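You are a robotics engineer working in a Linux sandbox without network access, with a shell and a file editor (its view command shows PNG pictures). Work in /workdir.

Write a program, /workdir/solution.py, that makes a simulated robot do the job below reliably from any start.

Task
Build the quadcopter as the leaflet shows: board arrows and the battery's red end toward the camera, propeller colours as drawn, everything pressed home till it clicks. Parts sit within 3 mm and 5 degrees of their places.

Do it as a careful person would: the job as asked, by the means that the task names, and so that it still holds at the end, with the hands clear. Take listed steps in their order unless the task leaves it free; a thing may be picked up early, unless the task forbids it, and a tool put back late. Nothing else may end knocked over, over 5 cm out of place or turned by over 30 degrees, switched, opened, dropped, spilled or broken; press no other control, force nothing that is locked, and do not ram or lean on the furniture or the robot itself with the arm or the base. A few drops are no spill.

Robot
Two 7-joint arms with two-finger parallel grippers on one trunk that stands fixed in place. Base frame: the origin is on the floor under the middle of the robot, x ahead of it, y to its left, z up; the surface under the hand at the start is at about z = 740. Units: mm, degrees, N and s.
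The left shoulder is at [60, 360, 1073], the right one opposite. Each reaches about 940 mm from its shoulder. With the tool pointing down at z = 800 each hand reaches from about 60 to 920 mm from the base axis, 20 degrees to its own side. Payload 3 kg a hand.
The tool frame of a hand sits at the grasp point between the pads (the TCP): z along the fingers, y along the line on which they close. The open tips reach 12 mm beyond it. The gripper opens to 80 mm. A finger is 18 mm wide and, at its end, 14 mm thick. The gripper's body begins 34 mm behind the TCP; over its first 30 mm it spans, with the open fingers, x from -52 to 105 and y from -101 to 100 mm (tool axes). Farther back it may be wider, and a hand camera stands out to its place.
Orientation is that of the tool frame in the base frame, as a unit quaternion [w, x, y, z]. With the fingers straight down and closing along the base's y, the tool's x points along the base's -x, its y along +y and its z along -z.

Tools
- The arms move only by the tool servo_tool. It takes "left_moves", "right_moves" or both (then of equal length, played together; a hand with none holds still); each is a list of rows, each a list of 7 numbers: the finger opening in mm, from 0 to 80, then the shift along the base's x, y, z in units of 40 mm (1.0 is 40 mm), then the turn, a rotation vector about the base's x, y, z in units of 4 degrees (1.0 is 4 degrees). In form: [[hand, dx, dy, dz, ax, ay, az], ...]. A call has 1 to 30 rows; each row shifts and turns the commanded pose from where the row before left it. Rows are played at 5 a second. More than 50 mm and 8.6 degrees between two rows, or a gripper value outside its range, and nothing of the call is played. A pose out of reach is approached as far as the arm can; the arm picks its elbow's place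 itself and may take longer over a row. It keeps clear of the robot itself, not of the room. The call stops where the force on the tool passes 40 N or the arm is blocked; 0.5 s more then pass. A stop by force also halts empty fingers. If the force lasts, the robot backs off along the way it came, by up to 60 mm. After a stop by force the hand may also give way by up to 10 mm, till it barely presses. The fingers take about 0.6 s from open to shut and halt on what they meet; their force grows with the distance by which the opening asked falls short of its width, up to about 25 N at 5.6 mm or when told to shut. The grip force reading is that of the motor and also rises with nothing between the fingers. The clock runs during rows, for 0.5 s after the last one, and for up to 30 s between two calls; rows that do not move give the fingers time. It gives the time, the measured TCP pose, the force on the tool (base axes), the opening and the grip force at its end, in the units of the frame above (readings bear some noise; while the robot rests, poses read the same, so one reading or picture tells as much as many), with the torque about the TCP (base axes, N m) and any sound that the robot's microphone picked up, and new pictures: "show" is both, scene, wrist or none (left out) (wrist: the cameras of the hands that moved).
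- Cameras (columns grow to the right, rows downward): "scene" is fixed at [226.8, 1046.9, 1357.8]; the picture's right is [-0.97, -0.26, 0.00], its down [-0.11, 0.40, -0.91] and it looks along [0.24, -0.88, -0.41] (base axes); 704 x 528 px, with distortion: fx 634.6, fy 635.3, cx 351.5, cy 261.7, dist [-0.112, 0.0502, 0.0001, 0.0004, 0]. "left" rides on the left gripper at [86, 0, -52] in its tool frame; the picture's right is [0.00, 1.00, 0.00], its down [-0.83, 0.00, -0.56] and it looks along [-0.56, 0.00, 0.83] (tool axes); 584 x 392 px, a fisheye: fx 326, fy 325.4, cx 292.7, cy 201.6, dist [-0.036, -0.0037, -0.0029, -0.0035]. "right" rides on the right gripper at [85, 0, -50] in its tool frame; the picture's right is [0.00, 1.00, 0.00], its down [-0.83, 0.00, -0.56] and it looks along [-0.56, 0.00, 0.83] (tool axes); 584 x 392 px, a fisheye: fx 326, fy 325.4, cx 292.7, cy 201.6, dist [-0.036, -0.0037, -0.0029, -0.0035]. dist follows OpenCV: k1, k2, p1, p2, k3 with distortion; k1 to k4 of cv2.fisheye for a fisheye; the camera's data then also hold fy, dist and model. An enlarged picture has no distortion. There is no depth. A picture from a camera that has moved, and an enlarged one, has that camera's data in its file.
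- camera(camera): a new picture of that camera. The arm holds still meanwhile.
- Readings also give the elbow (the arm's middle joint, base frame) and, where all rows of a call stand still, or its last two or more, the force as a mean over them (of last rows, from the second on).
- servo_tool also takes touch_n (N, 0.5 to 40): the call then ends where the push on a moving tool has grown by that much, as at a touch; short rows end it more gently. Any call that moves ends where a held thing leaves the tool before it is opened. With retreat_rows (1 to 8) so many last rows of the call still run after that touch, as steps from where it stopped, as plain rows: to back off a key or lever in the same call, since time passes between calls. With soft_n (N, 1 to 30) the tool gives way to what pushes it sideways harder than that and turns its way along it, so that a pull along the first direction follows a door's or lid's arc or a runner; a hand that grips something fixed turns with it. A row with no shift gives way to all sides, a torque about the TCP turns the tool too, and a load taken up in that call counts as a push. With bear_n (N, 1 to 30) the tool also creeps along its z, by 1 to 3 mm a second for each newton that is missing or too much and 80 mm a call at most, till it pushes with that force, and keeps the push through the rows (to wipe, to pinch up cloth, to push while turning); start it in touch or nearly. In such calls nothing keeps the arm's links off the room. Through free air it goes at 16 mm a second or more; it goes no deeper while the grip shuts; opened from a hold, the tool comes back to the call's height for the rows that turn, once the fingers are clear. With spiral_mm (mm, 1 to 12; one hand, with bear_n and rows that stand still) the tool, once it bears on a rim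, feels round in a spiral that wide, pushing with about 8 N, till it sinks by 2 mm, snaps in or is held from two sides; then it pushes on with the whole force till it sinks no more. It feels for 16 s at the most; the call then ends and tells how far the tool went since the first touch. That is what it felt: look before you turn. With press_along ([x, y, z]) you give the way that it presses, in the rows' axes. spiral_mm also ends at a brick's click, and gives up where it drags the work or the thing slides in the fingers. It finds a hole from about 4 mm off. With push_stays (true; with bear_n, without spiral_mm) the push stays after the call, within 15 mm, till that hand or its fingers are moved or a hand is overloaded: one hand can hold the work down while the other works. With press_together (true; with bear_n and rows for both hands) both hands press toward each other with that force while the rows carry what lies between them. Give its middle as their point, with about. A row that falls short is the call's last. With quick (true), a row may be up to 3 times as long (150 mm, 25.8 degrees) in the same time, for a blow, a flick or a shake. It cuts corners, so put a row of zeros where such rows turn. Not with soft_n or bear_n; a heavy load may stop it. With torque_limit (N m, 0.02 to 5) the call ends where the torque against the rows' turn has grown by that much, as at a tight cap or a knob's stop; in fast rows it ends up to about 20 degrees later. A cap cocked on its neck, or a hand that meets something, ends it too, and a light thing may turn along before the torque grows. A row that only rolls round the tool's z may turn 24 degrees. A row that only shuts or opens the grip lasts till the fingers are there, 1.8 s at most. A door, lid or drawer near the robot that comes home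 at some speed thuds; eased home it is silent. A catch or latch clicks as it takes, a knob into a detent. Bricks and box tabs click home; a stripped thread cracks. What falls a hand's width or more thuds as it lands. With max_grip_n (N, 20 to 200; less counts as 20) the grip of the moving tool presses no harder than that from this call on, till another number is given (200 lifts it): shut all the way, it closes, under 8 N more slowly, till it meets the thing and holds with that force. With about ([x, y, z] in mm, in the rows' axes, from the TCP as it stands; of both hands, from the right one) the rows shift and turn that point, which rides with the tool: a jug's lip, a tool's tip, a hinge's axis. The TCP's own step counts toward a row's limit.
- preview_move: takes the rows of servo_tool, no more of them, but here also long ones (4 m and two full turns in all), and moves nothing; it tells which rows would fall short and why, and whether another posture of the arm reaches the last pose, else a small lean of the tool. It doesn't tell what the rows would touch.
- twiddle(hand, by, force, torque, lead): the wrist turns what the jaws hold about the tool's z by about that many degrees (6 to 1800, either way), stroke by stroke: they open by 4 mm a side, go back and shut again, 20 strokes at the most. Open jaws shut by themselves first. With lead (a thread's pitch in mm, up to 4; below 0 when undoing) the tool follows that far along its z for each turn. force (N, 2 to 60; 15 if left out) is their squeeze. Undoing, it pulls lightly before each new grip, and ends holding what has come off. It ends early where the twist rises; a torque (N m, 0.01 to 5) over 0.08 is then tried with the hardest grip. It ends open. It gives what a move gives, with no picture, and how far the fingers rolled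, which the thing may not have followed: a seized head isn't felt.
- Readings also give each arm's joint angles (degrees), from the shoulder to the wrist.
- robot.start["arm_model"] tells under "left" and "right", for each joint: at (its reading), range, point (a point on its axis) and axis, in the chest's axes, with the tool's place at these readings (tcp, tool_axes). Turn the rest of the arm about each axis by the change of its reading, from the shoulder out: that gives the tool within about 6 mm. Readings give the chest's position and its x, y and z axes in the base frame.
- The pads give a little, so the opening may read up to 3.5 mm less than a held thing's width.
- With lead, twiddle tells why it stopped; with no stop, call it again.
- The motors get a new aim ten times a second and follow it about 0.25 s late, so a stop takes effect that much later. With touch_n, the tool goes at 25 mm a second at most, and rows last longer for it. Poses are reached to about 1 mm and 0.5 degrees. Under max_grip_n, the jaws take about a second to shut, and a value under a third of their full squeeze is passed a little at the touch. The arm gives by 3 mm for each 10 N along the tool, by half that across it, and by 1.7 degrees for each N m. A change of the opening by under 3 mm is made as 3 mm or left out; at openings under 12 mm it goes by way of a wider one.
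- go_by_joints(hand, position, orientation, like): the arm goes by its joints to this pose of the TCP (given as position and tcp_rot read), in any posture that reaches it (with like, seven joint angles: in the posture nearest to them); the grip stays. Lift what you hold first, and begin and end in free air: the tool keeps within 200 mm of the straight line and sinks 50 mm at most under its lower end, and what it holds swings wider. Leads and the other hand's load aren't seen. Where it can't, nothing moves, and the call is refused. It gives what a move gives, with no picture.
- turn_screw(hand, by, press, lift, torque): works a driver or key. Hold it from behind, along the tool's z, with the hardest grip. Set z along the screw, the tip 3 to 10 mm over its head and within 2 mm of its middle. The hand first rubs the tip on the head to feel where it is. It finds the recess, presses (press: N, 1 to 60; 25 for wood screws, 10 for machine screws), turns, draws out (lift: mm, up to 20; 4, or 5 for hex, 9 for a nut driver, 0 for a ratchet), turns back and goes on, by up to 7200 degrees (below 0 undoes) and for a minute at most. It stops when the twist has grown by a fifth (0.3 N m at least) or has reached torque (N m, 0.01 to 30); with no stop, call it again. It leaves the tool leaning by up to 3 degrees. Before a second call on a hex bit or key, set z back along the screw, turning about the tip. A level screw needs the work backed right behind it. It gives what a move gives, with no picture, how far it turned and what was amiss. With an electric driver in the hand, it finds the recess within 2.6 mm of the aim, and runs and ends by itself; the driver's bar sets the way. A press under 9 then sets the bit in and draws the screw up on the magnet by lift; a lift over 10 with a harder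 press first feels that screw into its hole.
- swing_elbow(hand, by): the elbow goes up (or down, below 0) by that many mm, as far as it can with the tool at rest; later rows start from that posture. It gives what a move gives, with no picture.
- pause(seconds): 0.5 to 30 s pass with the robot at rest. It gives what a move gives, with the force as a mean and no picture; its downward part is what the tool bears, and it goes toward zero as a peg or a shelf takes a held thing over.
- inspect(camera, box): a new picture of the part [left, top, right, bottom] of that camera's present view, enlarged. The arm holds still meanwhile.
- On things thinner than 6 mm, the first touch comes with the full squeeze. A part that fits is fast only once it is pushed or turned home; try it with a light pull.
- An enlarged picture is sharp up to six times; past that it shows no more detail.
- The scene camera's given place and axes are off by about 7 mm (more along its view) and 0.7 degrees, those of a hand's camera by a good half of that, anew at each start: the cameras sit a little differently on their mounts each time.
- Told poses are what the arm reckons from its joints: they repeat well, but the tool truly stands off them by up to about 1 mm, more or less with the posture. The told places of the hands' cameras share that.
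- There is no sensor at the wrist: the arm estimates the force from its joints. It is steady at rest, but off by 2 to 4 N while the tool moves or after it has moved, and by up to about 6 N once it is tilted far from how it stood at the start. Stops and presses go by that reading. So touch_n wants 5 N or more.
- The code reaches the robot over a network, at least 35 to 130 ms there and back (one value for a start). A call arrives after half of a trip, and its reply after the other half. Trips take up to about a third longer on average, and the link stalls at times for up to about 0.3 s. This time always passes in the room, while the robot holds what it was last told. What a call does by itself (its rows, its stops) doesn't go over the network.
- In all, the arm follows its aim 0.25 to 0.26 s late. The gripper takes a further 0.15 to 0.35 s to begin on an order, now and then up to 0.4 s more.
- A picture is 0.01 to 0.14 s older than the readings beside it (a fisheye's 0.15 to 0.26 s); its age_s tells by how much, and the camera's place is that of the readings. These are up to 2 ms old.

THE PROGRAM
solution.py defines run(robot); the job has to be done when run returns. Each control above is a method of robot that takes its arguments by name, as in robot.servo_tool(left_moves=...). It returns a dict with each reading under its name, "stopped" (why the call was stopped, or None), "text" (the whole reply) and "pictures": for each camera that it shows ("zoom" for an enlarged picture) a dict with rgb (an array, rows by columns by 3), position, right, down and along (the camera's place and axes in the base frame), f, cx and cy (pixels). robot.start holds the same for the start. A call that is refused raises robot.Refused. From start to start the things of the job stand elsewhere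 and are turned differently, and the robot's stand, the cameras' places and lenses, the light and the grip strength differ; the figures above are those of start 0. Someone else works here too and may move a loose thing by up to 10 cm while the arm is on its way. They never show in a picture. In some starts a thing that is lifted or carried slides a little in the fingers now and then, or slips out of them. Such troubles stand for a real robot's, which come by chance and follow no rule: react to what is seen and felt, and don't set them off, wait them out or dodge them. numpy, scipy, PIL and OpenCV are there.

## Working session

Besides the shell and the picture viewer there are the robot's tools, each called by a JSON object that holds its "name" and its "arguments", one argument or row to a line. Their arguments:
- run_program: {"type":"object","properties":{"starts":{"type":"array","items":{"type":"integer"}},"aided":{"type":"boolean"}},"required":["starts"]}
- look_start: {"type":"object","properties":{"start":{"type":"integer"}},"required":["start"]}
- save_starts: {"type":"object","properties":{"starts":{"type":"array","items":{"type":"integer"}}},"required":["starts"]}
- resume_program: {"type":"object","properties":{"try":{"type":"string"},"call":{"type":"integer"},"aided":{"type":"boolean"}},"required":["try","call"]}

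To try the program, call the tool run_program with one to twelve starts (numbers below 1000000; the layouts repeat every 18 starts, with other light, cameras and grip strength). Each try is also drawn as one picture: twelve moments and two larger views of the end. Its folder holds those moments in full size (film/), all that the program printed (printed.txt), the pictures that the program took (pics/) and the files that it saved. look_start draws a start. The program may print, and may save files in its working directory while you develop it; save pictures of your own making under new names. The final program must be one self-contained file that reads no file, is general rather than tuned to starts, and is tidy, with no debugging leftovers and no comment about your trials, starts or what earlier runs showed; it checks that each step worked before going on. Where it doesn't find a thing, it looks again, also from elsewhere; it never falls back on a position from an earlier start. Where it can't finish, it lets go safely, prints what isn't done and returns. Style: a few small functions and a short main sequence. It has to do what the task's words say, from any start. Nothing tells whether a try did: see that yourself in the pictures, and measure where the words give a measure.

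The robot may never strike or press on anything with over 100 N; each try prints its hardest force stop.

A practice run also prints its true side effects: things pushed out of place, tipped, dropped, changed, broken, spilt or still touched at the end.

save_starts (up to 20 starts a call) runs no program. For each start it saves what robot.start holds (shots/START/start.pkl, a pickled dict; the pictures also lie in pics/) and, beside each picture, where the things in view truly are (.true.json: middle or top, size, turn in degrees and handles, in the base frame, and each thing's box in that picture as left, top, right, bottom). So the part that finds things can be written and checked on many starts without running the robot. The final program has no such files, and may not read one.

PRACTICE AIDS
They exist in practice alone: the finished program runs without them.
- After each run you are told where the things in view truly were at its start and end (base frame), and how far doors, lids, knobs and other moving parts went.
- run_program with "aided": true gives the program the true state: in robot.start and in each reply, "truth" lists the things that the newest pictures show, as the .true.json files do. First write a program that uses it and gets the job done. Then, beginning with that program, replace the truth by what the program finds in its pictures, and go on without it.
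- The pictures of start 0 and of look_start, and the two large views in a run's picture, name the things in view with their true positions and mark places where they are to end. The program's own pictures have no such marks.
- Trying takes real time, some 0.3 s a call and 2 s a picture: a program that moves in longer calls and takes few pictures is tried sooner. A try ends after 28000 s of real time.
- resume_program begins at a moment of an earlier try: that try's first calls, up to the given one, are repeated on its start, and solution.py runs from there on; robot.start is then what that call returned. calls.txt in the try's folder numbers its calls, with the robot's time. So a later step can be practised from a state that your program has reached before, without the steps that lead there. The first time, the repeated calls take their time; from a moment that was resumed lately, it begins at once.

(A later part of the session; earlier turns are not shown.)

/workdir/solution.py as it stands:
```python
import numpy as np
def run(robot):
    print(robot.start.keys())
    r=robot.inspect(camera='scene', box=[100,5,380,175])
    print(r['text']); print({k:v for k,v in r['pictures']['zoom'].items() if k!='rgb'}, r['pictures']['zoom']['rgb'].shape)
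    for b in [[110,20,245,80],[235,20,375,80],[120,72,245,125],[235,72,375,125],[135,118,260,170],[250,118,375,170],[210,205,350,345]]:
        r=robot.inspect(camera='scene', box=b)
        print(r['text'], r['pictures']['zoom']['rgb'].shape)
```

{"name": "run_program", "arguments": {
  "starts": [7],
  "aided": true
}}

```text
start 7: the program ran to its end; ended at 1 s after 8 calls; force stops 0; side effects: none; picture: runs/002_start7/film.png
truly, at the start (base frame, mm): quadcopter frame middle [611.0, 116.0, 760.0], turned 167.0 degrees; green motor board middle [452.0, -18.0, 745.0], turned 57.0 degrees; purple flight board middle [416.0, -89.0, 745.0], turned 112.0 degrees; black camera middle [804.0, -101.0, 751.0], turned 58.0 degrees; yellow flight battery middle [523.0, 303.0, 750.0], turned 169.0 degrees; red canopy middle [598.0, -303.0, 755.0], turned -21.0 degrees; white aerial middle [775.0, 187.0, 747.0], turned -11.0 degrees; quadcopter motor middle [398.0, 117.0, 754.0], turned 39.0 degrees; quadcopter motor middle [391.0, 278.0, 754.0], turned 152.0 degrees; quadcopter motor middle [525.0, -331.0, 754.0], turned -64.0 degrees; quadcopter motor middle [447.0, 283.0, 754.0], turned -134.0 degrees; orange propeller middle [525.0, -104.0, 768.0], turned -85.0 degrees; orange propeller middle [631.0, 375.0, 768.0], turned -108.0 degrees; blue propeller middle [580.0, -103.0, 768.0], turned -86.0 degrees; blue propeller middle [684.0, 363.0, 768.0], turned -105.0 degrees; short peg board middle [553.0, -103.0, 755.0], turned -89.0 degrees
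truly, at the end (base frame, mm): quadcopter frame middle [611.0, 116.0, 760.0], turned 167.0 degrees; green motor board middle [452.0, -18.0, 745.0], turned 57.0 degrees; purple flight board middle [416.0, -89.0, 745.0], turned 112.0 degrees; black camera middle [804.0, -101.0, 751.0], turned 58.0 degrees; yellow flight battery middle [523.0, 303.0, 750.0], turned 169.0 degrees; red canopy middle [598.0, -303.0, 755.0], turned -21.0 degrees; white aerial middle [775.0, 187.0, 747.0], turned -11.0 degrees; quadcopter motor middle [398.0, 117.0, 754.0], turned 39.0 degrees; quadcopter motor middle [391.0, 278.0, 754.0], turned 152.0 degrees; quadcopter motor middle [525.0, -331.0, 754.0], turned -64.0 degrees; quadcopter motor middle [447.0, 283.0, 754.0], turned -134.0 degrees; orange propeller middle [525.0, -104.0, 768.0], turned -85.0 degrees; orange propeller middle [631.0, 375.0, 768.0], turned -108.0 degrees; blue propeller middle [580.0, -103.0, 768.0], turned -86.0 degrees; blue propeller middle [684.0, 363.0, 768.0], turned -105.0 degrees; short peg board middle [553.0, -103.0, 755.0], turned -89.0 degrees
dict_keys(['stopped', 'text', 'clock', 'left_position', 'left_tcp_rot', 'left_wrist_force', 'left_torque', 'left_grip_width', 'left_finger_force', 'left_joint angles', 'left_elbow', 'right_position', 'right_tcp_rot', 'right_wrist_force', 'right_torque', 'right_grip_width', 'right_finger_force', 'right_joint angles', 'right_elbow', 'chest position', 'chest axes', 'truth', 'pictures', 'arm_model'])
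2.43 times; it has an f, cx and cy of its own
{'position': array([ 384.2,  -10.3, 1809.1]), 'right': array([-0.0226, -0.9997,  0.    ]), 'down': array([-0.9732,  0.022 , -0.2288]), 'along': array([ 0.2288, -0.0052, -0.9735]), 'f': 1450.2, 'cx': 633.4, 'cy': 683.5, 'age_s': 0.046} (525, 704, 3)
4.96 times; it has an f, cx and cy of its own (525, 704, 3)
4.92 times; it has an f, cx and cy of its own (525, 704, 3)
5.40 times; it has an f, cx and cy of its own (525, 704, 3)
4.96 times; it has an f, cx and cy of its own (525, 704, 3)
5.45 times; it has an f, cx and cy of its own (525, 704, 3)
5.58 times; it has an f, cx and cy of its own (525, 704, 3)
3.72 times; it has an f, cx and cy of its own (525, 704, 3)
```

```bash
cd /workdir; ls runs/002_start7 runs/002_start7/*; cat runs/002_start7/calls.txt; python3 -c "
from PIL import Image
import glob
f=sorted(glob.glob('runs/002_start7/pics/*zoom*.png'))
im=Image.new('RGB',(704*2,525*3))
for i,s in enumerate(f[1:7]):
    im.paste(Image.open(s),((i%2)*704,(i//2)*525))
im.save('pics/leaf.png')
"
```

```text
runs/002_start7/calls.txt
runs/002_start7/film.png
runs/002_start7/printed.txt
runs/002_start7/solution.py

runs/002_start7:
calls.txt
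film
film.png
pics
printed.txt
solution.py

runs/002_start7/film:
00_0s.png
01_0s.png
02_0s.png
03_0s.png
04_0s.png
05_0s.png
06_1s.png
07_1s.png
08_1s.png
09_1s.png
10_1s.png
11_1s.png

runs/002_start7/pics:
000_left.json
000_left.png
000_right.json
000_right.png
000_scene.json
000_scene.png
001_zoom.json
001_zoom.png
002_zoom.json
002_zoom.png
003_zoom.json
003_zoom.png
004_zoom.json
004_zoom.png
005_zoom.json
005_zoom.png
006_zoom.json
006_zoom.png
007_zoom.json
007_zoom.png
008_zoom.json
008_zoom.png
1 0.1 s inspect
2 0.2 s inspect
3 0.3 s inspect
4 0.4 s inspect
5 0.5 s inspect
6 0.6 s inspect
7 0.7 s inspect
8 0.8 s inspect
```

View /workdir/pics/leaf.png

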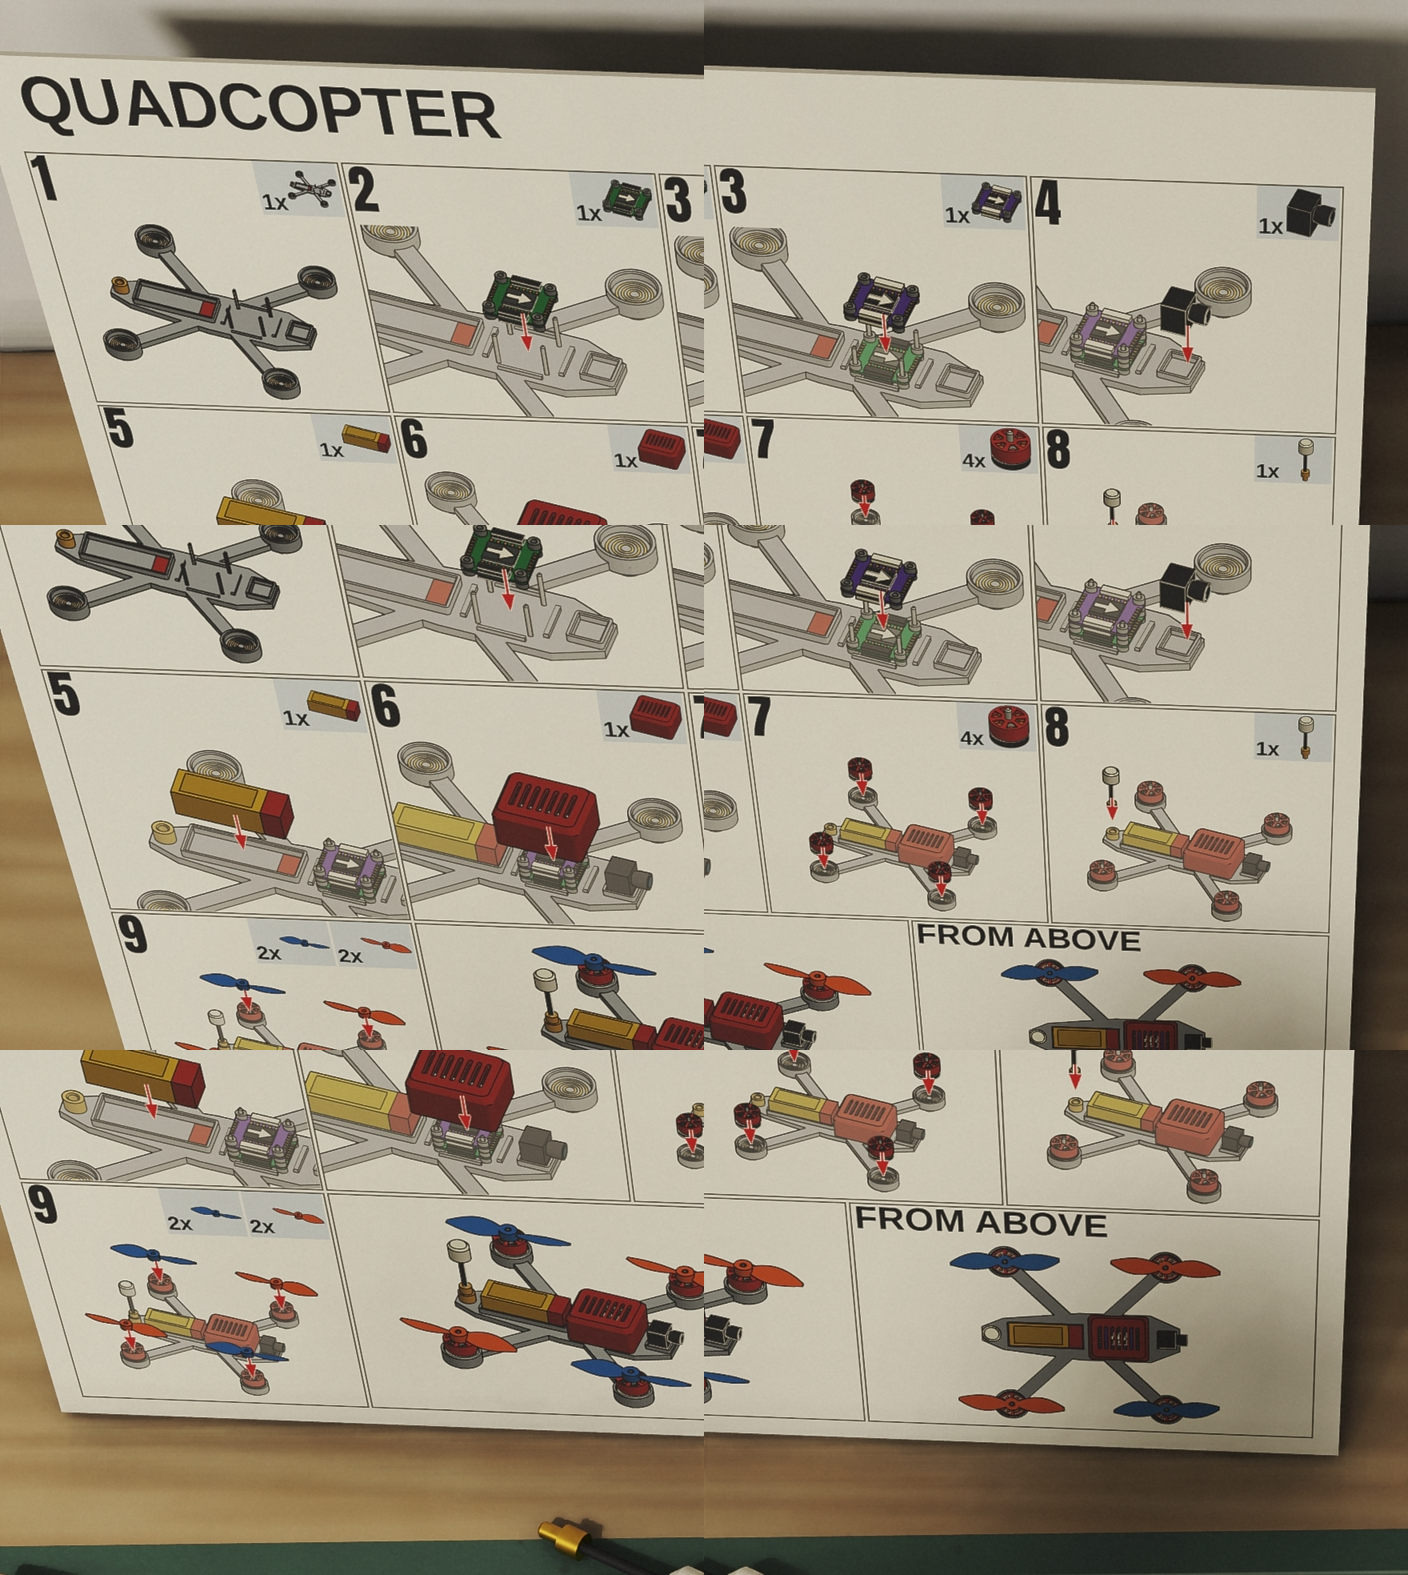

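View /workdir/runs/002_start7/pics/008_zoom.png

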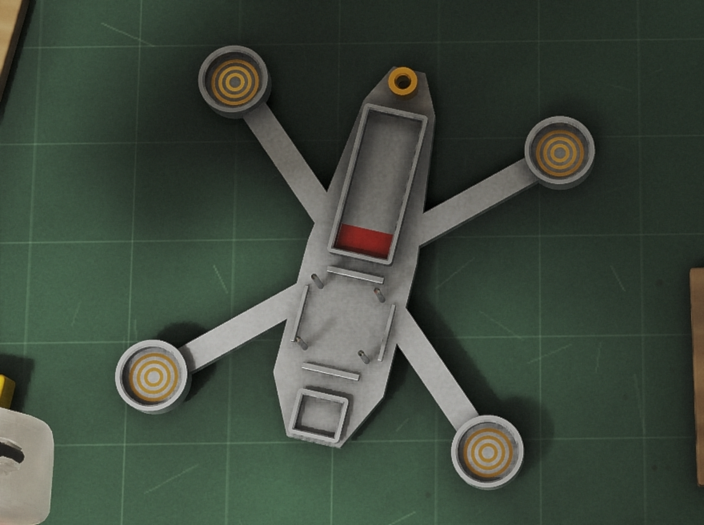

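View /workdir/runs/002_start7/film.png

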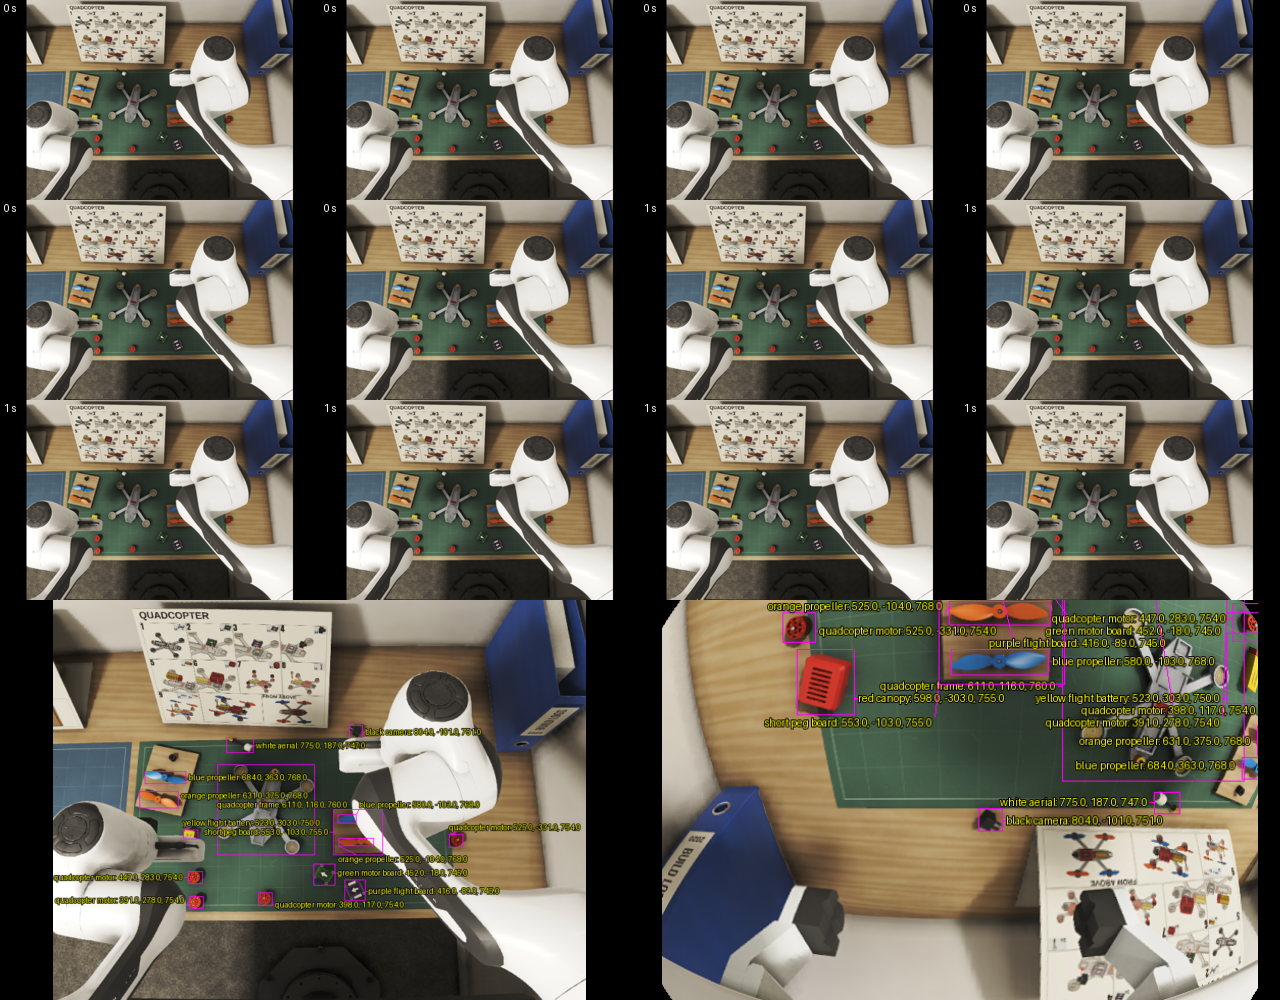

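```bash
mkdir -p /workdir/dev; cd /workdir/dev; cat > xlib.py <<'E'
import numpy as np, time, pickle
from scipy.spatial.transform import Rotation as Rot
np.set_printoptions(precision=2, suppress=True, linewidth=150)
def quat2R(q): return Rot.from_quat([q[1],q[2],q[3],q[0]]).as_matrix()
def Rz(a): return Rot.from_euler('z',a,degrees=True).as_matrix()
def Ry(a): return Rot.from_euler('y',a,degrees=True).as_matrix()
def Rx(a): return Rot.from_euler('x',a,degrees=True).as_matrix()
DOWN=np.diag([-1.,1,-1])
def down(yaw,pitch=0): return Rz(yaw)@Ry(pitch)@DOWN
class X:
    def __init__(s,robot):
        s.r=robot; s.last=robot.start; s.grip={h:robot.start[h+'_grip_width'] for h in('left','right')}; s.log=[]
    def pose(s,h): return np.array(s.last[h+'_position'],float), quat2R(s.last[h+'_tcp_rot'])
    def call(s,name,**k):
        r=getattr(s.r,name)(**k)
        if 'left_position' in r: s.last=r
        return r
    def move(s,h,p=None,R=None,g=None,v=40,w=8,hold=0,**k):
        p0,R0=s.pose(h)
        p=p0 if p is None else np.array(p,float); R=R0 if R is None else R
        if g is not None: s.grip[h]=g
        d=p-p0; a=Rot.from_matrix(R@R0.T).as_rotvec(degrees=True)
        n=int(max(1,np.ceil(np.linalg.norm(d)/v),np.ceil(np.linalg.norm(a)/w)))
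        rows=[[s.grip[h],*(d/n/40),*(a/n/4)] for _ in range(n)]+[[s.grip[h],0,0,0,0,0,0]]*hold
        rows=[[float(x) for x in r] for r in rows]
        for i in range(0,len(rows),30):
            r=s.call('servo_tool',**{h+'_moves':rows[i:i+30]},**k)
            if r['stopped']: print('STOP',r['stopped']); break
        p1,R1=s.pose(h)
        s.err=(p1-p,Rot.from_matrix(R1@R.T).as_rotvec(degrees=True))
        return r
    def campose(s,h):
        c=s.r.start['pictures'][h]; p0=np.array(s.r.start[h+'_position']); R0=quat2R(s.r.start[h+'_tcp_rot'])
        t=R0.T@(c['position']-p0); M=R0.T@np.c_[c['right'],c['down'],c['along']]
        return t,M
    def pix(s,h,P):
        c=s.r.start['pictures'][h]; t,M=s.campose(h); p,R=s.pose(h)
        q=(R@M).T@(np.array(P)-(p+R@t)); th=np.arctan2(np.hypot(q[0],q[1]),q[2]); k=c['dist']
        td=th*(1+k[0]*th**2+k[1]*th**4+k[2]*th**6+k[3]*th**8); u=q[:2]/max(1e-9,np.hypot(q[0],q[1]))*td
        return np.array([c['cx']+c['f']*u[0],c['cy']+c['fy']*u[1]]),np.linalg.norm(q)
    def zoom(s,h,P,size,tag=''):
        uv,d=s.pix(h,P); r=max(326*size/2/d,10)
        box=[max(0,uv[0]-r),max(0,uv[1]-r),min(584,uv[0]+r),min(392,uv[1]+r)]
        res=s.call('inspect',camera=h,box=[int(b) for b in box])
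        z=res['pictures']['zoom']; s.log.append(dict(tag=tag,h=h,pose=s.pose(h),pic=z,box=box,truth=res.get('truth'),q=s.last[h+'_joint angles']))
        return res
    def aim(s,h,P,yaw,pitch,dist):
        t,M=s.campose(h); R=down(yaw,pitch); a=R@M[:,2]
        return s.move(h,np.array(P)-a*dist-R@t,R,hold=1)
    def save(s): pickle.dump(s.log,open('log.pkl','wb'))
def things(r,name): return [t for t in r['truth'] if name in t['name']]
E
cat > e1.py <<'E'
def run(robot):
    x=X(robot)
    F=np.array([611,116,760.])
    r=x.move('right',[500,-400,1050],down(0)); print(r['text']); print(x.err)
    for yaw,pitch,d in [(0,34,260),(0,0,260),(-70,0,260),(70,0,260),(-70,-15,260)]:
        r=x.aim('left',F,yaw,pitch,d); print(x.err, r['left_joint angles'])
        r=x.zoom('left',F,240,'frame'); z=r['pictures']['zoom']; print(r['text'],{k:v for k,v in z.items() if k!='rgb'},z['rgb'].shape,x.log[-1]['box'])
        for off in [-55,55]:
            r=x.zoom('left',F+Rz(167)@[off,0,0],110,'frame part')
    r=x.call('camera',camera='left'); print(r['text'],{k:v for k,v in r['pictures']['left'].items() if k!='rgb'}); print(r.keys())
    x.save()
E
cat xlib.py e1.py > ../solution.py
```

```text
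(no output)
```

{"name": "run_program", "arguments": {
  "starts": [7],
  "aided": true
}}

```text
start 7: the program ran to its end; ended at 19 s after 22 calls; force stops 0; side effects: none; picture: runs/003_start7/film.png
truly, at the start (base frame, mm): quadcopter frame middle [611.0, 116.0, 760.0], turned 167.0 degrees; green motor board middle [452.0, -18.0, 745.0], turned 57.0 degrees; purple flight board middle [416.0, -89.0, 745.0], turned 112.0 degrees; black camera middle [804.0, -101.0, 751.0], turned 58.0 degrees; yellow flight battery middle [523.0, 303.0, 750.0], turned 169.0 degrees; red canopy middle [598.0, -303.0, 755.0], turned -21.0 degrees; white aerial middle [775.0, 187.0, 747.0], turned -11.0 degrees; quadcopter motor middle [398.0, 117.0, 754.0], turned 39.0 degrees; quadcopter motor middle [391.0, 278.0, 754.0], turned 152.0 degrees; quadcopter motor middle [525.0, -331.0, 754.0], turned -64.0 degrees; quadcopter motor middle [447.0, 283.0, 754.0], turned -134.0 degrees; orange propeller middle [525.0, -104.0, 768.0], turned -85.0 degrees; orange propeller middle [631.0, 375.0, 768.0], turned -108.0 degrees; blue propeller middle [580.0, -103.0, 768.0], turned -86.0 degrees; blue propeller middle [684.0, 363.0, 768.0], turned -105.0 degrees; short peg board middle [553.0, -103.0, 755.0], turned -89.0 degrees
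truly, at the end (base frame, mm): quadcopter frame middle [611.0, 116.0, 760.0], turned 167.0 degrees; green motor board middle [452.0, -18.0, 745.0], turned 57.0 degrees; purple flight board middle [416.0, -89.0, 745.0], turned 112.0 degrees; black camera middle [804.0, -101.0, 751.0], turned 58.0 degrees; yellow flight battery middle [523.0, 303.0, 750.0], turned 169.0 degrees; red canopy middle [598.0, -303.0, 755.0], turned -21.0 degrees; white aerial middle [775.0, 187.0, 747.0], turned -11.0 degrees; quadcopter motor middle [398.0, 117.0, 754.0], turned 39.0 degrees; quadcopter motor middle [391.0, 278.0, 754.0], turned 152.0 degrees; quadcopter motor middle [525.0, -331.0, 754.0], turned -64.0 degrees; quadcopter motor middle [447.0, 283.0, 754.0], turned -134.0 degrees; orange propeller middle [525.0, -104.0, 768.0], turned -85.0 degrees; orange propeller middle [631.0, 375.0, 768.0], turned -108.0 degrees; blue propeller middle [580.0, -103.0, 768.0], turned -86.0 degrees; blue propeller middle [684.0, 363.0, 768.0], turned -105.0 degrees; long peg board middle [684.0, 363.0, 755.0], turned -103.0 degrees
.231} (584, 584, 3) [np.float64(142.4467600163515), np.float64(52.11074721130569), np.float64(443.6753388006432), np.float64(353.3393259955974)]
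(array([0.66, 0.15, 0.56]), array([-0.23,  0.  ,  0.23])) [16.4, 12.1, 10.0, 126.9, -2.9, 41.1, 28.6]
1.62 times; it has an f, cx and cy of its own {'position': array([465.5, 115.6, 975.2]), 'right': array([-0.,  1., -0.]), 'down': array([0.83, 0.01, 0.56]), 'along': array([ 0.56,  0.  , -0.83]), 'f': 526.6, 'cx': 292.3, 'cy': 295.6, 'age_s': 0.22} (584, 584, 3) [np.float64(142.63239975319624), np.float64(50.12739488642981), np.float64(443.42117652164524), np.float64(350.9161716548788)]
(array([-0.39,  0.11, -0.34]), array([-0.14, -0.6 , -0.3 ])) [4.3, 14.3, 15.3, 124.4, -5.8, 41.3, -46.8]
1.61 times; it has an f, cx and cy of its own {'position': array([560.5, 253.1, 973.9]), 'right': array([0.94, 0.34, 0.01]), 'down': array([ 0.27, -0.78,  0.57]), 'along': array([ 0.2 , -0.53, -0.82]), 'f': 524.6, 'cx': 295.8, 'cy': 294.4, 'age_s': 0.229} (584, 584, 3) [np.float64(140.9802993164502), np.float64(50.169665216618995), np.float64(442.34203248028496), np.float64(351.53139838045377)]
(array([ 0.56, -0.25, -0.64]), array([-0.19, -0.13,  0.21])) [30.0, 20.8, -0.6, 113.7, 0.4, 45.4, 99.4]
1.61 times; it has an f, cx and cy of its own {'position': array([561. , -21.5, 974.6]), 'right': array([-0.94,  0.34, -0.  ]), 'down': array([0.28, 0.78, 0.56]), 'along': array([ 0.19,  0.53, -0.83]), 'f': 523.7, 'cx': 289.9, 'cy': 290.9, 'age_s': 0.232} (584, 584, 3) [np.float64(143.17160328691818), np.float64(51.89089590374513), np.float64(444.5414465756244), np.float64(353.2607391924513)]
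(array([-1.17,  0.21,  1.1 ]), array([-0.14, -0.21, -0.18])) [-10.4, 11.8, 25.1, 135.4, 17.4, 26.2, -71.5]
1.62 times; it has an f, cx and cy of its own {'position': array([542.9, 300.5, 930.5]), 'right': array([0.94, 0.34, 0.  ]), 'down': array([ 0.22, -0.61,  0.76]), 'along': array([ 0.26, -0.71, -0.65]), 'f': 528.8, 'cx': 289.9, 'cy': 295.6, 'age_s': 0.202} (584, 584, 3) [np.float64(144.04395063274634), np.float64(50.42592580728899), np.float64(443.77023370418647), np.float64(350.15220887872914)]
taken {'position': array([542.8, 300.6, 930.5]), 'right': array([0.94, 0.34, 0.  ]), 'down': array([ 0.22, -0.61,  0.76]), 'along': array([ 0.26, -0.71, -0.65]), 'f': 326.0, 'cx': 292.7, 'cy': 201.6, 'fy': 325.4, 'dist': array([-0.04, -0.  , -0.  , -0.  ]), 'model': 'fisheye', 'age_s': 0.211}
dict_keys(['stopped', 'text', 'taken', 'truth', 'pictures'])
```

```bash
cd /workdir; head -30 runs/003_start7/printed.txt; ls runs/003_start7; cat > dev/mont.py <<'E'
import sys,glob
from PIL import Image, ImageDraw
def mont(files,out,cols=3,size=584,labels=None):
    rows=(len(files)+cols-1)//cols
    im=Image.new('RGB',(cols*size,rows*size))
    for i,f in enumerate(files):
        a=(Image.open(f) if isinstance(f,str) else Image.fromarray(f)).convert('RGB'); k=size/max(a.size); a=a.resize((int(a.size[0]*k),int(a.size[1]*k)),Image.LANCZOS)
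        ImageDraw.Draw(a).text((3,3),labels[i] if labels else (f.split('/')[-1] if isinstance(f,str) else str(i)),fill=(255,255,0))
        im.paste(a,((i%cols)*size,(i//cols)*size))
    im.save(out)
if __name__=='__main__':
    run=sys.argv[1]; cols=int(sys.argv[2]); size=int(sys.argv[3]); idx=[]
    for a in sys.argv[4:]:
        idx+=list(range(int(a.split('-')[0]),int(a.split('-')[-1])+1))
    d=glob.glob(f'/workdir/runs/{run}*')[0]
    fs=[f for i in idx for f in sorted(glob.glob(f'{d}/pics/{i:03d}_*.png'))]
    mont(fs,'/workdir/pics/v.png',cols,size)
E
ls runs/003_start7/pics/*.png; cat runs/003_start7/pics/002_zoom.json; python3 dev/mont.py 003 3 584 1-3 7-9
```

```text
clock: 2.0
left_position: [475.7, 287.7, 996.9]
left_tcp_rot: [0.0, 0.0, 1.0, 0.0]
left_wrist_force: [0.4, -0.3, 0.7]
left_torque: [0.0, 0.07, -0.03]
left_grip_width: 79.9
left_finger_force: 0.0
left_joint angles: [4.5, -15.9, 5.4, 147.8, 2.0, 48.0, 8.4]
left_elbow: [51.9, 353.1, 1398.9]
right_position: [499.7, -400.3, 1049.3]
right_tcp_rot: [0.001, 0.0, 1.0, 0.002]
right_wrist_force: [1.5, 0.9, -0.7]
right_torque: [0.0, 0.13, 0.03]
right_grip_width: 79.9
right_finger_force: 0.1
right_joint angles: [4.2, -17.0, -9.1, 140.3, -3.0, 56.5, -3.0]
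right_elbow: [46.1, -374.1, 1399.2]
right joints allow a turn about the tool's z of: [130.0, -250.0]
chest position: [0.1, 0.2, 1073.1]
chest axes: [[1.0, -0.0001, 0.0], [0.0001, 1.0, -0.0001], [0.0, 0.0001, 1.0]]
(array([-0.3, -0.3, -0.7]), array([ 0.23, -0.11,  0.  ]))
(array([-0.66,  0.05, -0.35]), array([-0.11,  0.08,  0.03])) [12.2, 48.1, 10.3, 66.0, 4.3, 98.3, 20.8]
1.61 times; it has an f, cx and cy of its own {'position': array([ 609.1,  116.3, 1019.7]), 'right': array([-0.,  1., -0.]), 'down': array([1., 0., 0.]), 'along': array([ 0., -0., -1.]), 'f': 526.2, 'cx': 292.3, 'cy': 289.7, 'age_s': 0.231} (584, 584, 3) [np.float64(142.4467600163515), np.float64(52.11074721130569), np.float64(443.6753388006432), np.float64(353.3393259955974)]
(array([0.66, 0.15, 0.56]), array([-0.23,  0.  ,  0.23])) [16.4, 12.1, 10.0, 126.9, -2.9, 41.1, 28.6]
1.62 times; it has an f, cx and cy of its own {'position': array([465.5, 115.6, 975.2]), 'right': array([-0.,  1., -0.]), 'down': array([0.83, 0.01, 0.56]), 'along': array([ 0.56,  0.  , -0.83]), 'f': 526.6, 'cx': 292.3, 'cy': 295.6, 'age_s': 0.22} (584, 584, 3) [np.float64(142.63239975319624), np.float64(50.12739488642981), np.float64(443.42117652164524), np.float64(350.9161716548788)]
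(array([-0.39,  0.11, -0.34]), array([-0.14, -0.6 , -0.3 ])) [4.3, 14.3, 15.3, 124.4, -5.8, 41.3, -46.8]
1.61 times; it has an f, cx and cy of its own {'position': array([560.5, 253.1, 973.9]), 'right': array([0.94, 0.34, 0.01]), 'down': array([ 0.27, -0.78,  0.57]), 'along': array([ 0.2 , -0.53, -0.82]), 'f': 524.6, 'cx': 295.8, 'cy': 294.4, 'age_s': 0.229} (584, 584, 3) [np.float64(140.9802993164502), np.float64(50.169665216618995), np.float64(442.34203248028496), np.float64(351.53139838045377)]
(array([ 0.56, -0.25, -0.64]), array([-0.19, -0.13,  0.21])) [30.0, 20.8, -0.6, 113.7, 0.4, 45.4, 99.4]
1.61 times; it has an f, cx and cy of its own {'position': array([561. , -21.5, 974.6]), 'right': array([-0.94,  0.34, -0.  ]), 'down': array([0.28, 0.78, 0.56]), 'along': array([ 0.19,  0.53, -0.83]), 'f': 523.7, 'cx': 289.9, 'cy': 290.9, 'age_s': 0.232} (584, 584, 3) [np.float64(143.17160328691818), np.float64(51.89089590374513), np.float64(444.5414465756244), np.float64(353.2607391924513)]
(array([-1.17,  0.21,  1.1 ]), array([-0.14, -0.21, -0.18])) [-10.4, 11.8, 25.1, 135.4, 17.4, 26.2, -71.5]
calls.txt
film
film.png
log.pkl
pics
printed.txt
solution.py
runs/003_start7/pics/000_left.png
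runs/003_start7/pics/000_right.png
runs/003_start7/pics/000_scene.png
runs/003_start7/pics/003_zoom.png
runs/003_start7/pics/004_zoom.png
runs/003_start7/pics/005_zoom.png
runs/003_start7/pics/008_zoom.png
runs/003_start7/pics/009_zoom.png
runs/003_start7/pics/010_zoom.png
runs/003_start7/pics/012_zoom.png
runs/003_start7/pics/013_zoom.png
runs/003_start7/pics/014_zoom.png
runs/003_start7/pics/017_zoom.png
runs/003_start7/pics/018_zoom.png
runs/003_start7/pics/019_zoom.png
runs/003_start7/pics/021_zoom.png
runs/003_start7/pics/022_zoom.png
runs/003_start7/pics/023_zoom.png
runs/003_start7/pics/025_left.pngcat: runs/003_start7/pics/002_zoom.json: No such file or directory
```

View /workdir/pics/v.png

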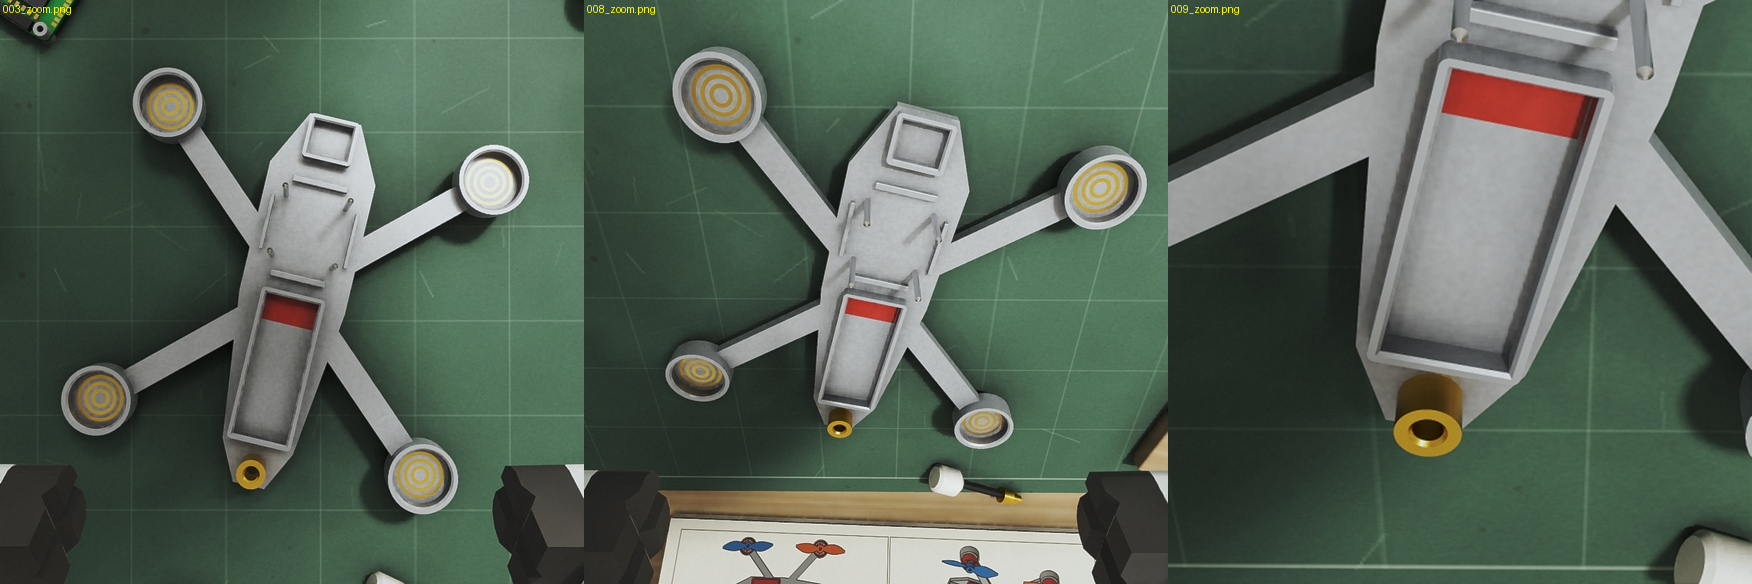

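```bash
cd /workdir/dev; cat > e2.py <<'E'
def run(robot):
    x=X(robot)
    def look(h,P,size,tag,views):
        for yaw,pitch,d in views:
            r=x.aim(h,P,yaw,pitch,d)
            x.aim(h,P,yaw,pitch,d)
            r=x.zoom(h,P,size,tag); print(tag,yaw,pitch,x.err)
    x.move('left',[450,450,1050],down(0))
    V=[(0,34,210),(90,0,210),(-60,0,210)]
    look('right',[452,-18,745],65,'green',[(0,34,210),(57,0,200),(-33,0,200),(-33,-20,220)])
    look('right',[416,-89,745],65,'purple',[(0,34,210),(112,0,200),(22,0,200),(112,-20,220)])
    look('right',[553,-103,765],130,'props',[(0,34,220),(0,0,220),(90,0,220),(0,-20,240)])
    look('right',[598,-303,755],90,'canopy',[(0,34,220),(-21,0,220),(69,0,220),(-21,-20,240)])
    look('right',[525,-331,755],55,'motor',[(0,34,220),(0,0,220),(0,-20,240)])
    look('right',[804,-101,751],55,'camera',[(0,0,220),(58,0,220),(-32,0,220),(58,-20,240)])
    x.move('right',[500,-400,1050],down(0))
    look('left',[523,303,750],100,'battery',[(0,34,220),(-11,0,220),(79,0,220),(79,-20,240)])
    look('left',[775,187,747],100,'aerial',[(0,10,220),(-11,0,220),(-101,0,220),(-101,-20,240)])
    look('left',[737,350,760],60,'socket',[(0,20,220),(-70,0,220),(-70,-20,240)])
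    look('left',[611,116,760],220,'frame',[(-103,-30,330),(-13,-25,330)])
    x.save()
E
cat xlib.py e2.py > ../solution.py; cat > lg.py <<'E'
import pickle,sys,glob,numpy as np
sys.path.insert(0,'/workdir/dev')
from mont import mont
def load(run): return pickle.load(open(glob.glob(f'/workdir/runs/{run}*/log.pkl')[0],'rb'))
if __name__=='__main__':
    L=load(sys.argv[1]); cols=int(sys.argv[2]); size=int(sys.argv[3]); idx=[]
    for a in sys.argv[4:]: idx+=list(range(int(a.split('-')[0]),int(a.split('-')[-1])+1))
    mont([L[i]['pic']['rgb'] for i in idx],'/workdir/pics/v.png',cols,size,[f"{i} {L[i]['tag']}" for i in idx])
E
```

```text
(no output)
```

{"name": "run_program", "arguments": {
  "starts": [7]
}}

```text
start 7: the program ran to its end; ended at 138 s after 110 calls; force stops 0; side effects: none; picture: runs/004_start7/film.png
truly, at the start (base frame, mm): quadcopter frame middle [611.0, 116.0, 760.0], turned 167.0 degrees; green motor board middle [452.0, -18.0, 745.0], turned 57.0 degrees; purple flight board middle [416.0, -89.0, 745.0], turned 112.0 degrees; black camera middle [804.0, -101.0, 751.0], turned 58.0 degrees; yellow flight battery middle [523.0, 303.0, 750.0], turned 169.0 degrees; red canopy middle [598.0, -303.0, 755.0], turned -21.0 degrees; white aerial middle [775.0, 187.0, 747.0], turned -11.0 degrees; quadcopter motor middle [398.0, 117.0, 754.0], turned 39.0 degrees; quadcopter motor middle [391.0, 278.0, 754.0], turned 152.0 degrees; quadcopter motor middle [525.0, -331.0, 754.0], turned -64.0 degrees; quadcopter motor middle [447.0, 283.0, 754.0], turned -134.0 degrees; orange propeller middle [525.0, -104.0, 768.0], turned -85.0 degrees; orange propeller middle [631.0, 375.0, 768.0], turned -108.0 degrees;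 blue propeller middle [580.0, -103.0, 768.0], turned -86.0 degrees; blue propeller middle [684.0, 363.0, 768.0], turned -105.0 degrees; short peg board middle [553.0, -103.0, 755.0], turned -89.0 degrees
truly, at the end (base frame, mm): quadcopter frame middle [611.0, 116.0, 760.0], turned 167.0 degrees; green motor board middle [452.0, -18.0, 745.0], turned 57.0 degrees; purple flight board middle [416.0, -89.0, 745.0], turned 112.0 degrees; black camera middle [804.0, -101.0, 751.0], turned 58.0 degrees; yellow flight battery middle [523.0, 303.0, 750.0], turned 169.0 degrees; red canopy middle [598.0, -303.0, 755.0], turned -21.0 degrees; white aerial middle [775.0, 187.0, 747.0], turned -11.0 degrees; quadcopter motor middle [398.0, 117.0, 754.0], turned 39.0 degrees; quadcopter motor middle [391.0, 278.0, 754.0], turned 152.0 degrees; quadcopter motor middle [525.0, -331.0, 754.0], turned -64.0 degrees; quadcopter motor middle [447.0, 283.0, 754.0], turned -134.0 degrees; orange propeller middle [525.0, -104.0, 768.0], turned -85.0 degrees; orange propeller middle [631.0, 375.0, 768.0], turned -108.0 degrees; blue propeller middle [580.0, -103.0, 768.0], turned -86.0 degrees; blue propeller middle [684.0, 363.0, 768.0], turned -105.0 degrees; short peg board middle [553.0, -103.0, 755.0], turned -89.0 degrees
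y([ 0.21, -0.15, -0.18]))
green -33 0 (array([ 0.31,  0.06, -0.28]), array([0.21, 0.3 , 0.01]))
green -33 -20 (array([-0.43,  0.03,  0.45]), array([-0.03,  0.06, -0.16]))
purple 0 34 (array([ 0.25,  0.16, -0.03]), array([ 0.01,  0.08, -0.36]))
purple 112 0 (array([-0.66,  0.13, -0.88]), array([0.42, 0.41, 0.02]))
purple 22 0 (array([ 0.23, -0.14,  0.62]), array([ 0.09,  0.13, -0.1 ]))
purple 112 -20 (array([0.3 , 0.02, 0.15]), array([-0.3 ,  0.22, -0.1 ]))
props 0 34 (array([ 0.09,  0.07, -0.03]), array([ 0.11, -0.03, -0.03]))
props 0 0 (array([-0.29, -0.03,  0.08]), array([0.11, 0.11, 0.  ]))
props 90 0 (array([0.23, 0.51, 0.28]), array([0.41, 0.24, 0.16]))
props 0 -20 (array([-0.13, -0.13, -0.15]), array([ 0.13,  0.19, -0.09]))
canopy 0 34 (array([ 0.39,  0.27, -0.13]), array([-0.07, -0.06, -0.22]))
canopy -21 0 (array([ 0.11,  0.63, -0.62]), array([-0.38, -0.16,  0.27]))
canopy 69 0 (array([-0.23,  0.41,  0.28]), array([ 0.25,  0.04, -0.03]))
canopy -21 -20 (array([-0.2 , -0.12, -0.45]), array([ 0.41, -0.11,  0.01]))
motor 0 34 (array([-0.01, -0.03,  0.47]), array([-0.25,  0.44, -0.04]))
motor 0 0 (array([ 0.21,  0.67, -0.42]), array([0.  , 0.11, 0.23]))
motor 0 -20 (array([-0.13,  0.07,  0.15]), array([ 0.03, -0.15,  0.47]))
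camera 0 0 (array([0.31, 0.27, 0.28]), array([ 0.11,  0.11, -0.34]))
camera 58 0 (array([-0.08, -0.01, -0.02]), array([ 0.3 ,  0.17, -0.  ]))
camera -32 0 (array([ 0.29, -0.22, -0.22]), array([-0.19,  0.17, -0.05]))
camera 58 -20 (array([-0.11, -0.13,  0.25]), array([-0.05,  0.1 , -0.17]))
battery 0 34 (array([0.94, 0.14, 0.25]), array([ 0.14, -0.03,  0.08]))
battery -11 0 (array([-0.12,  0.7 , -0.59]), array([0.25, 0.21, 0.09]))
battery 79 0 (array([ 0.1 , -0.32, -0.49]), array([ 0.25,  0.06, -0.12]))
battery 79 -20 (array([ 0.53,  1.11, -0.01]), array([-0.26,  0.22,  0.07]))
aerial 0 10 (array([0.13, 0.34, 0.27]), array([ 0.  , -0.24,  0.  ]))
aerial -11 0 (array([ 0.18, -0.6 ,  0.31]), array([-0.02, -0.23, -0.02]))
aerial -101 0 (array([ 0.1 , -0.28, -0.09]), array([ 0.  ,  0.  , -0.03]))
aerial -101 -20 (array([-0.53,  0.39, -0.01]), array([ 0.03,  0.03, -0.05]))
socket 0 20 (array([-0.39,  0.14,  0.91]), array([-0.34,  0.04,  0.06]))
socket -70 0 (array([-0.11,  0.28,  0.21]), array([ 0.25, -0.04,  0.2 ]))
socket -70 -20 (array([-0.23,  0.4 , -0.61]), array([0.01, 0.31, 0.05]))
frame -103 -30 (array([-0.01,  0.42, -0.47]), array([-0.18,  0.24, -0.01]))
frame -13 -25 (array([ 0.02, -0.27, -0.31]), array([ 0.25, -0.14,  0.12]))
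```

```bash
cd /workdir; python3 dev/lg.py 004 4 480 0-11; cp pics/v.png pics/v1.png;  python3 dev/lg.py 004 4 480 12-26; cp pics/v.png pics/v2.png; python3 dev/lg.py 004 3 584 27-35
```

```text
(no output)
```

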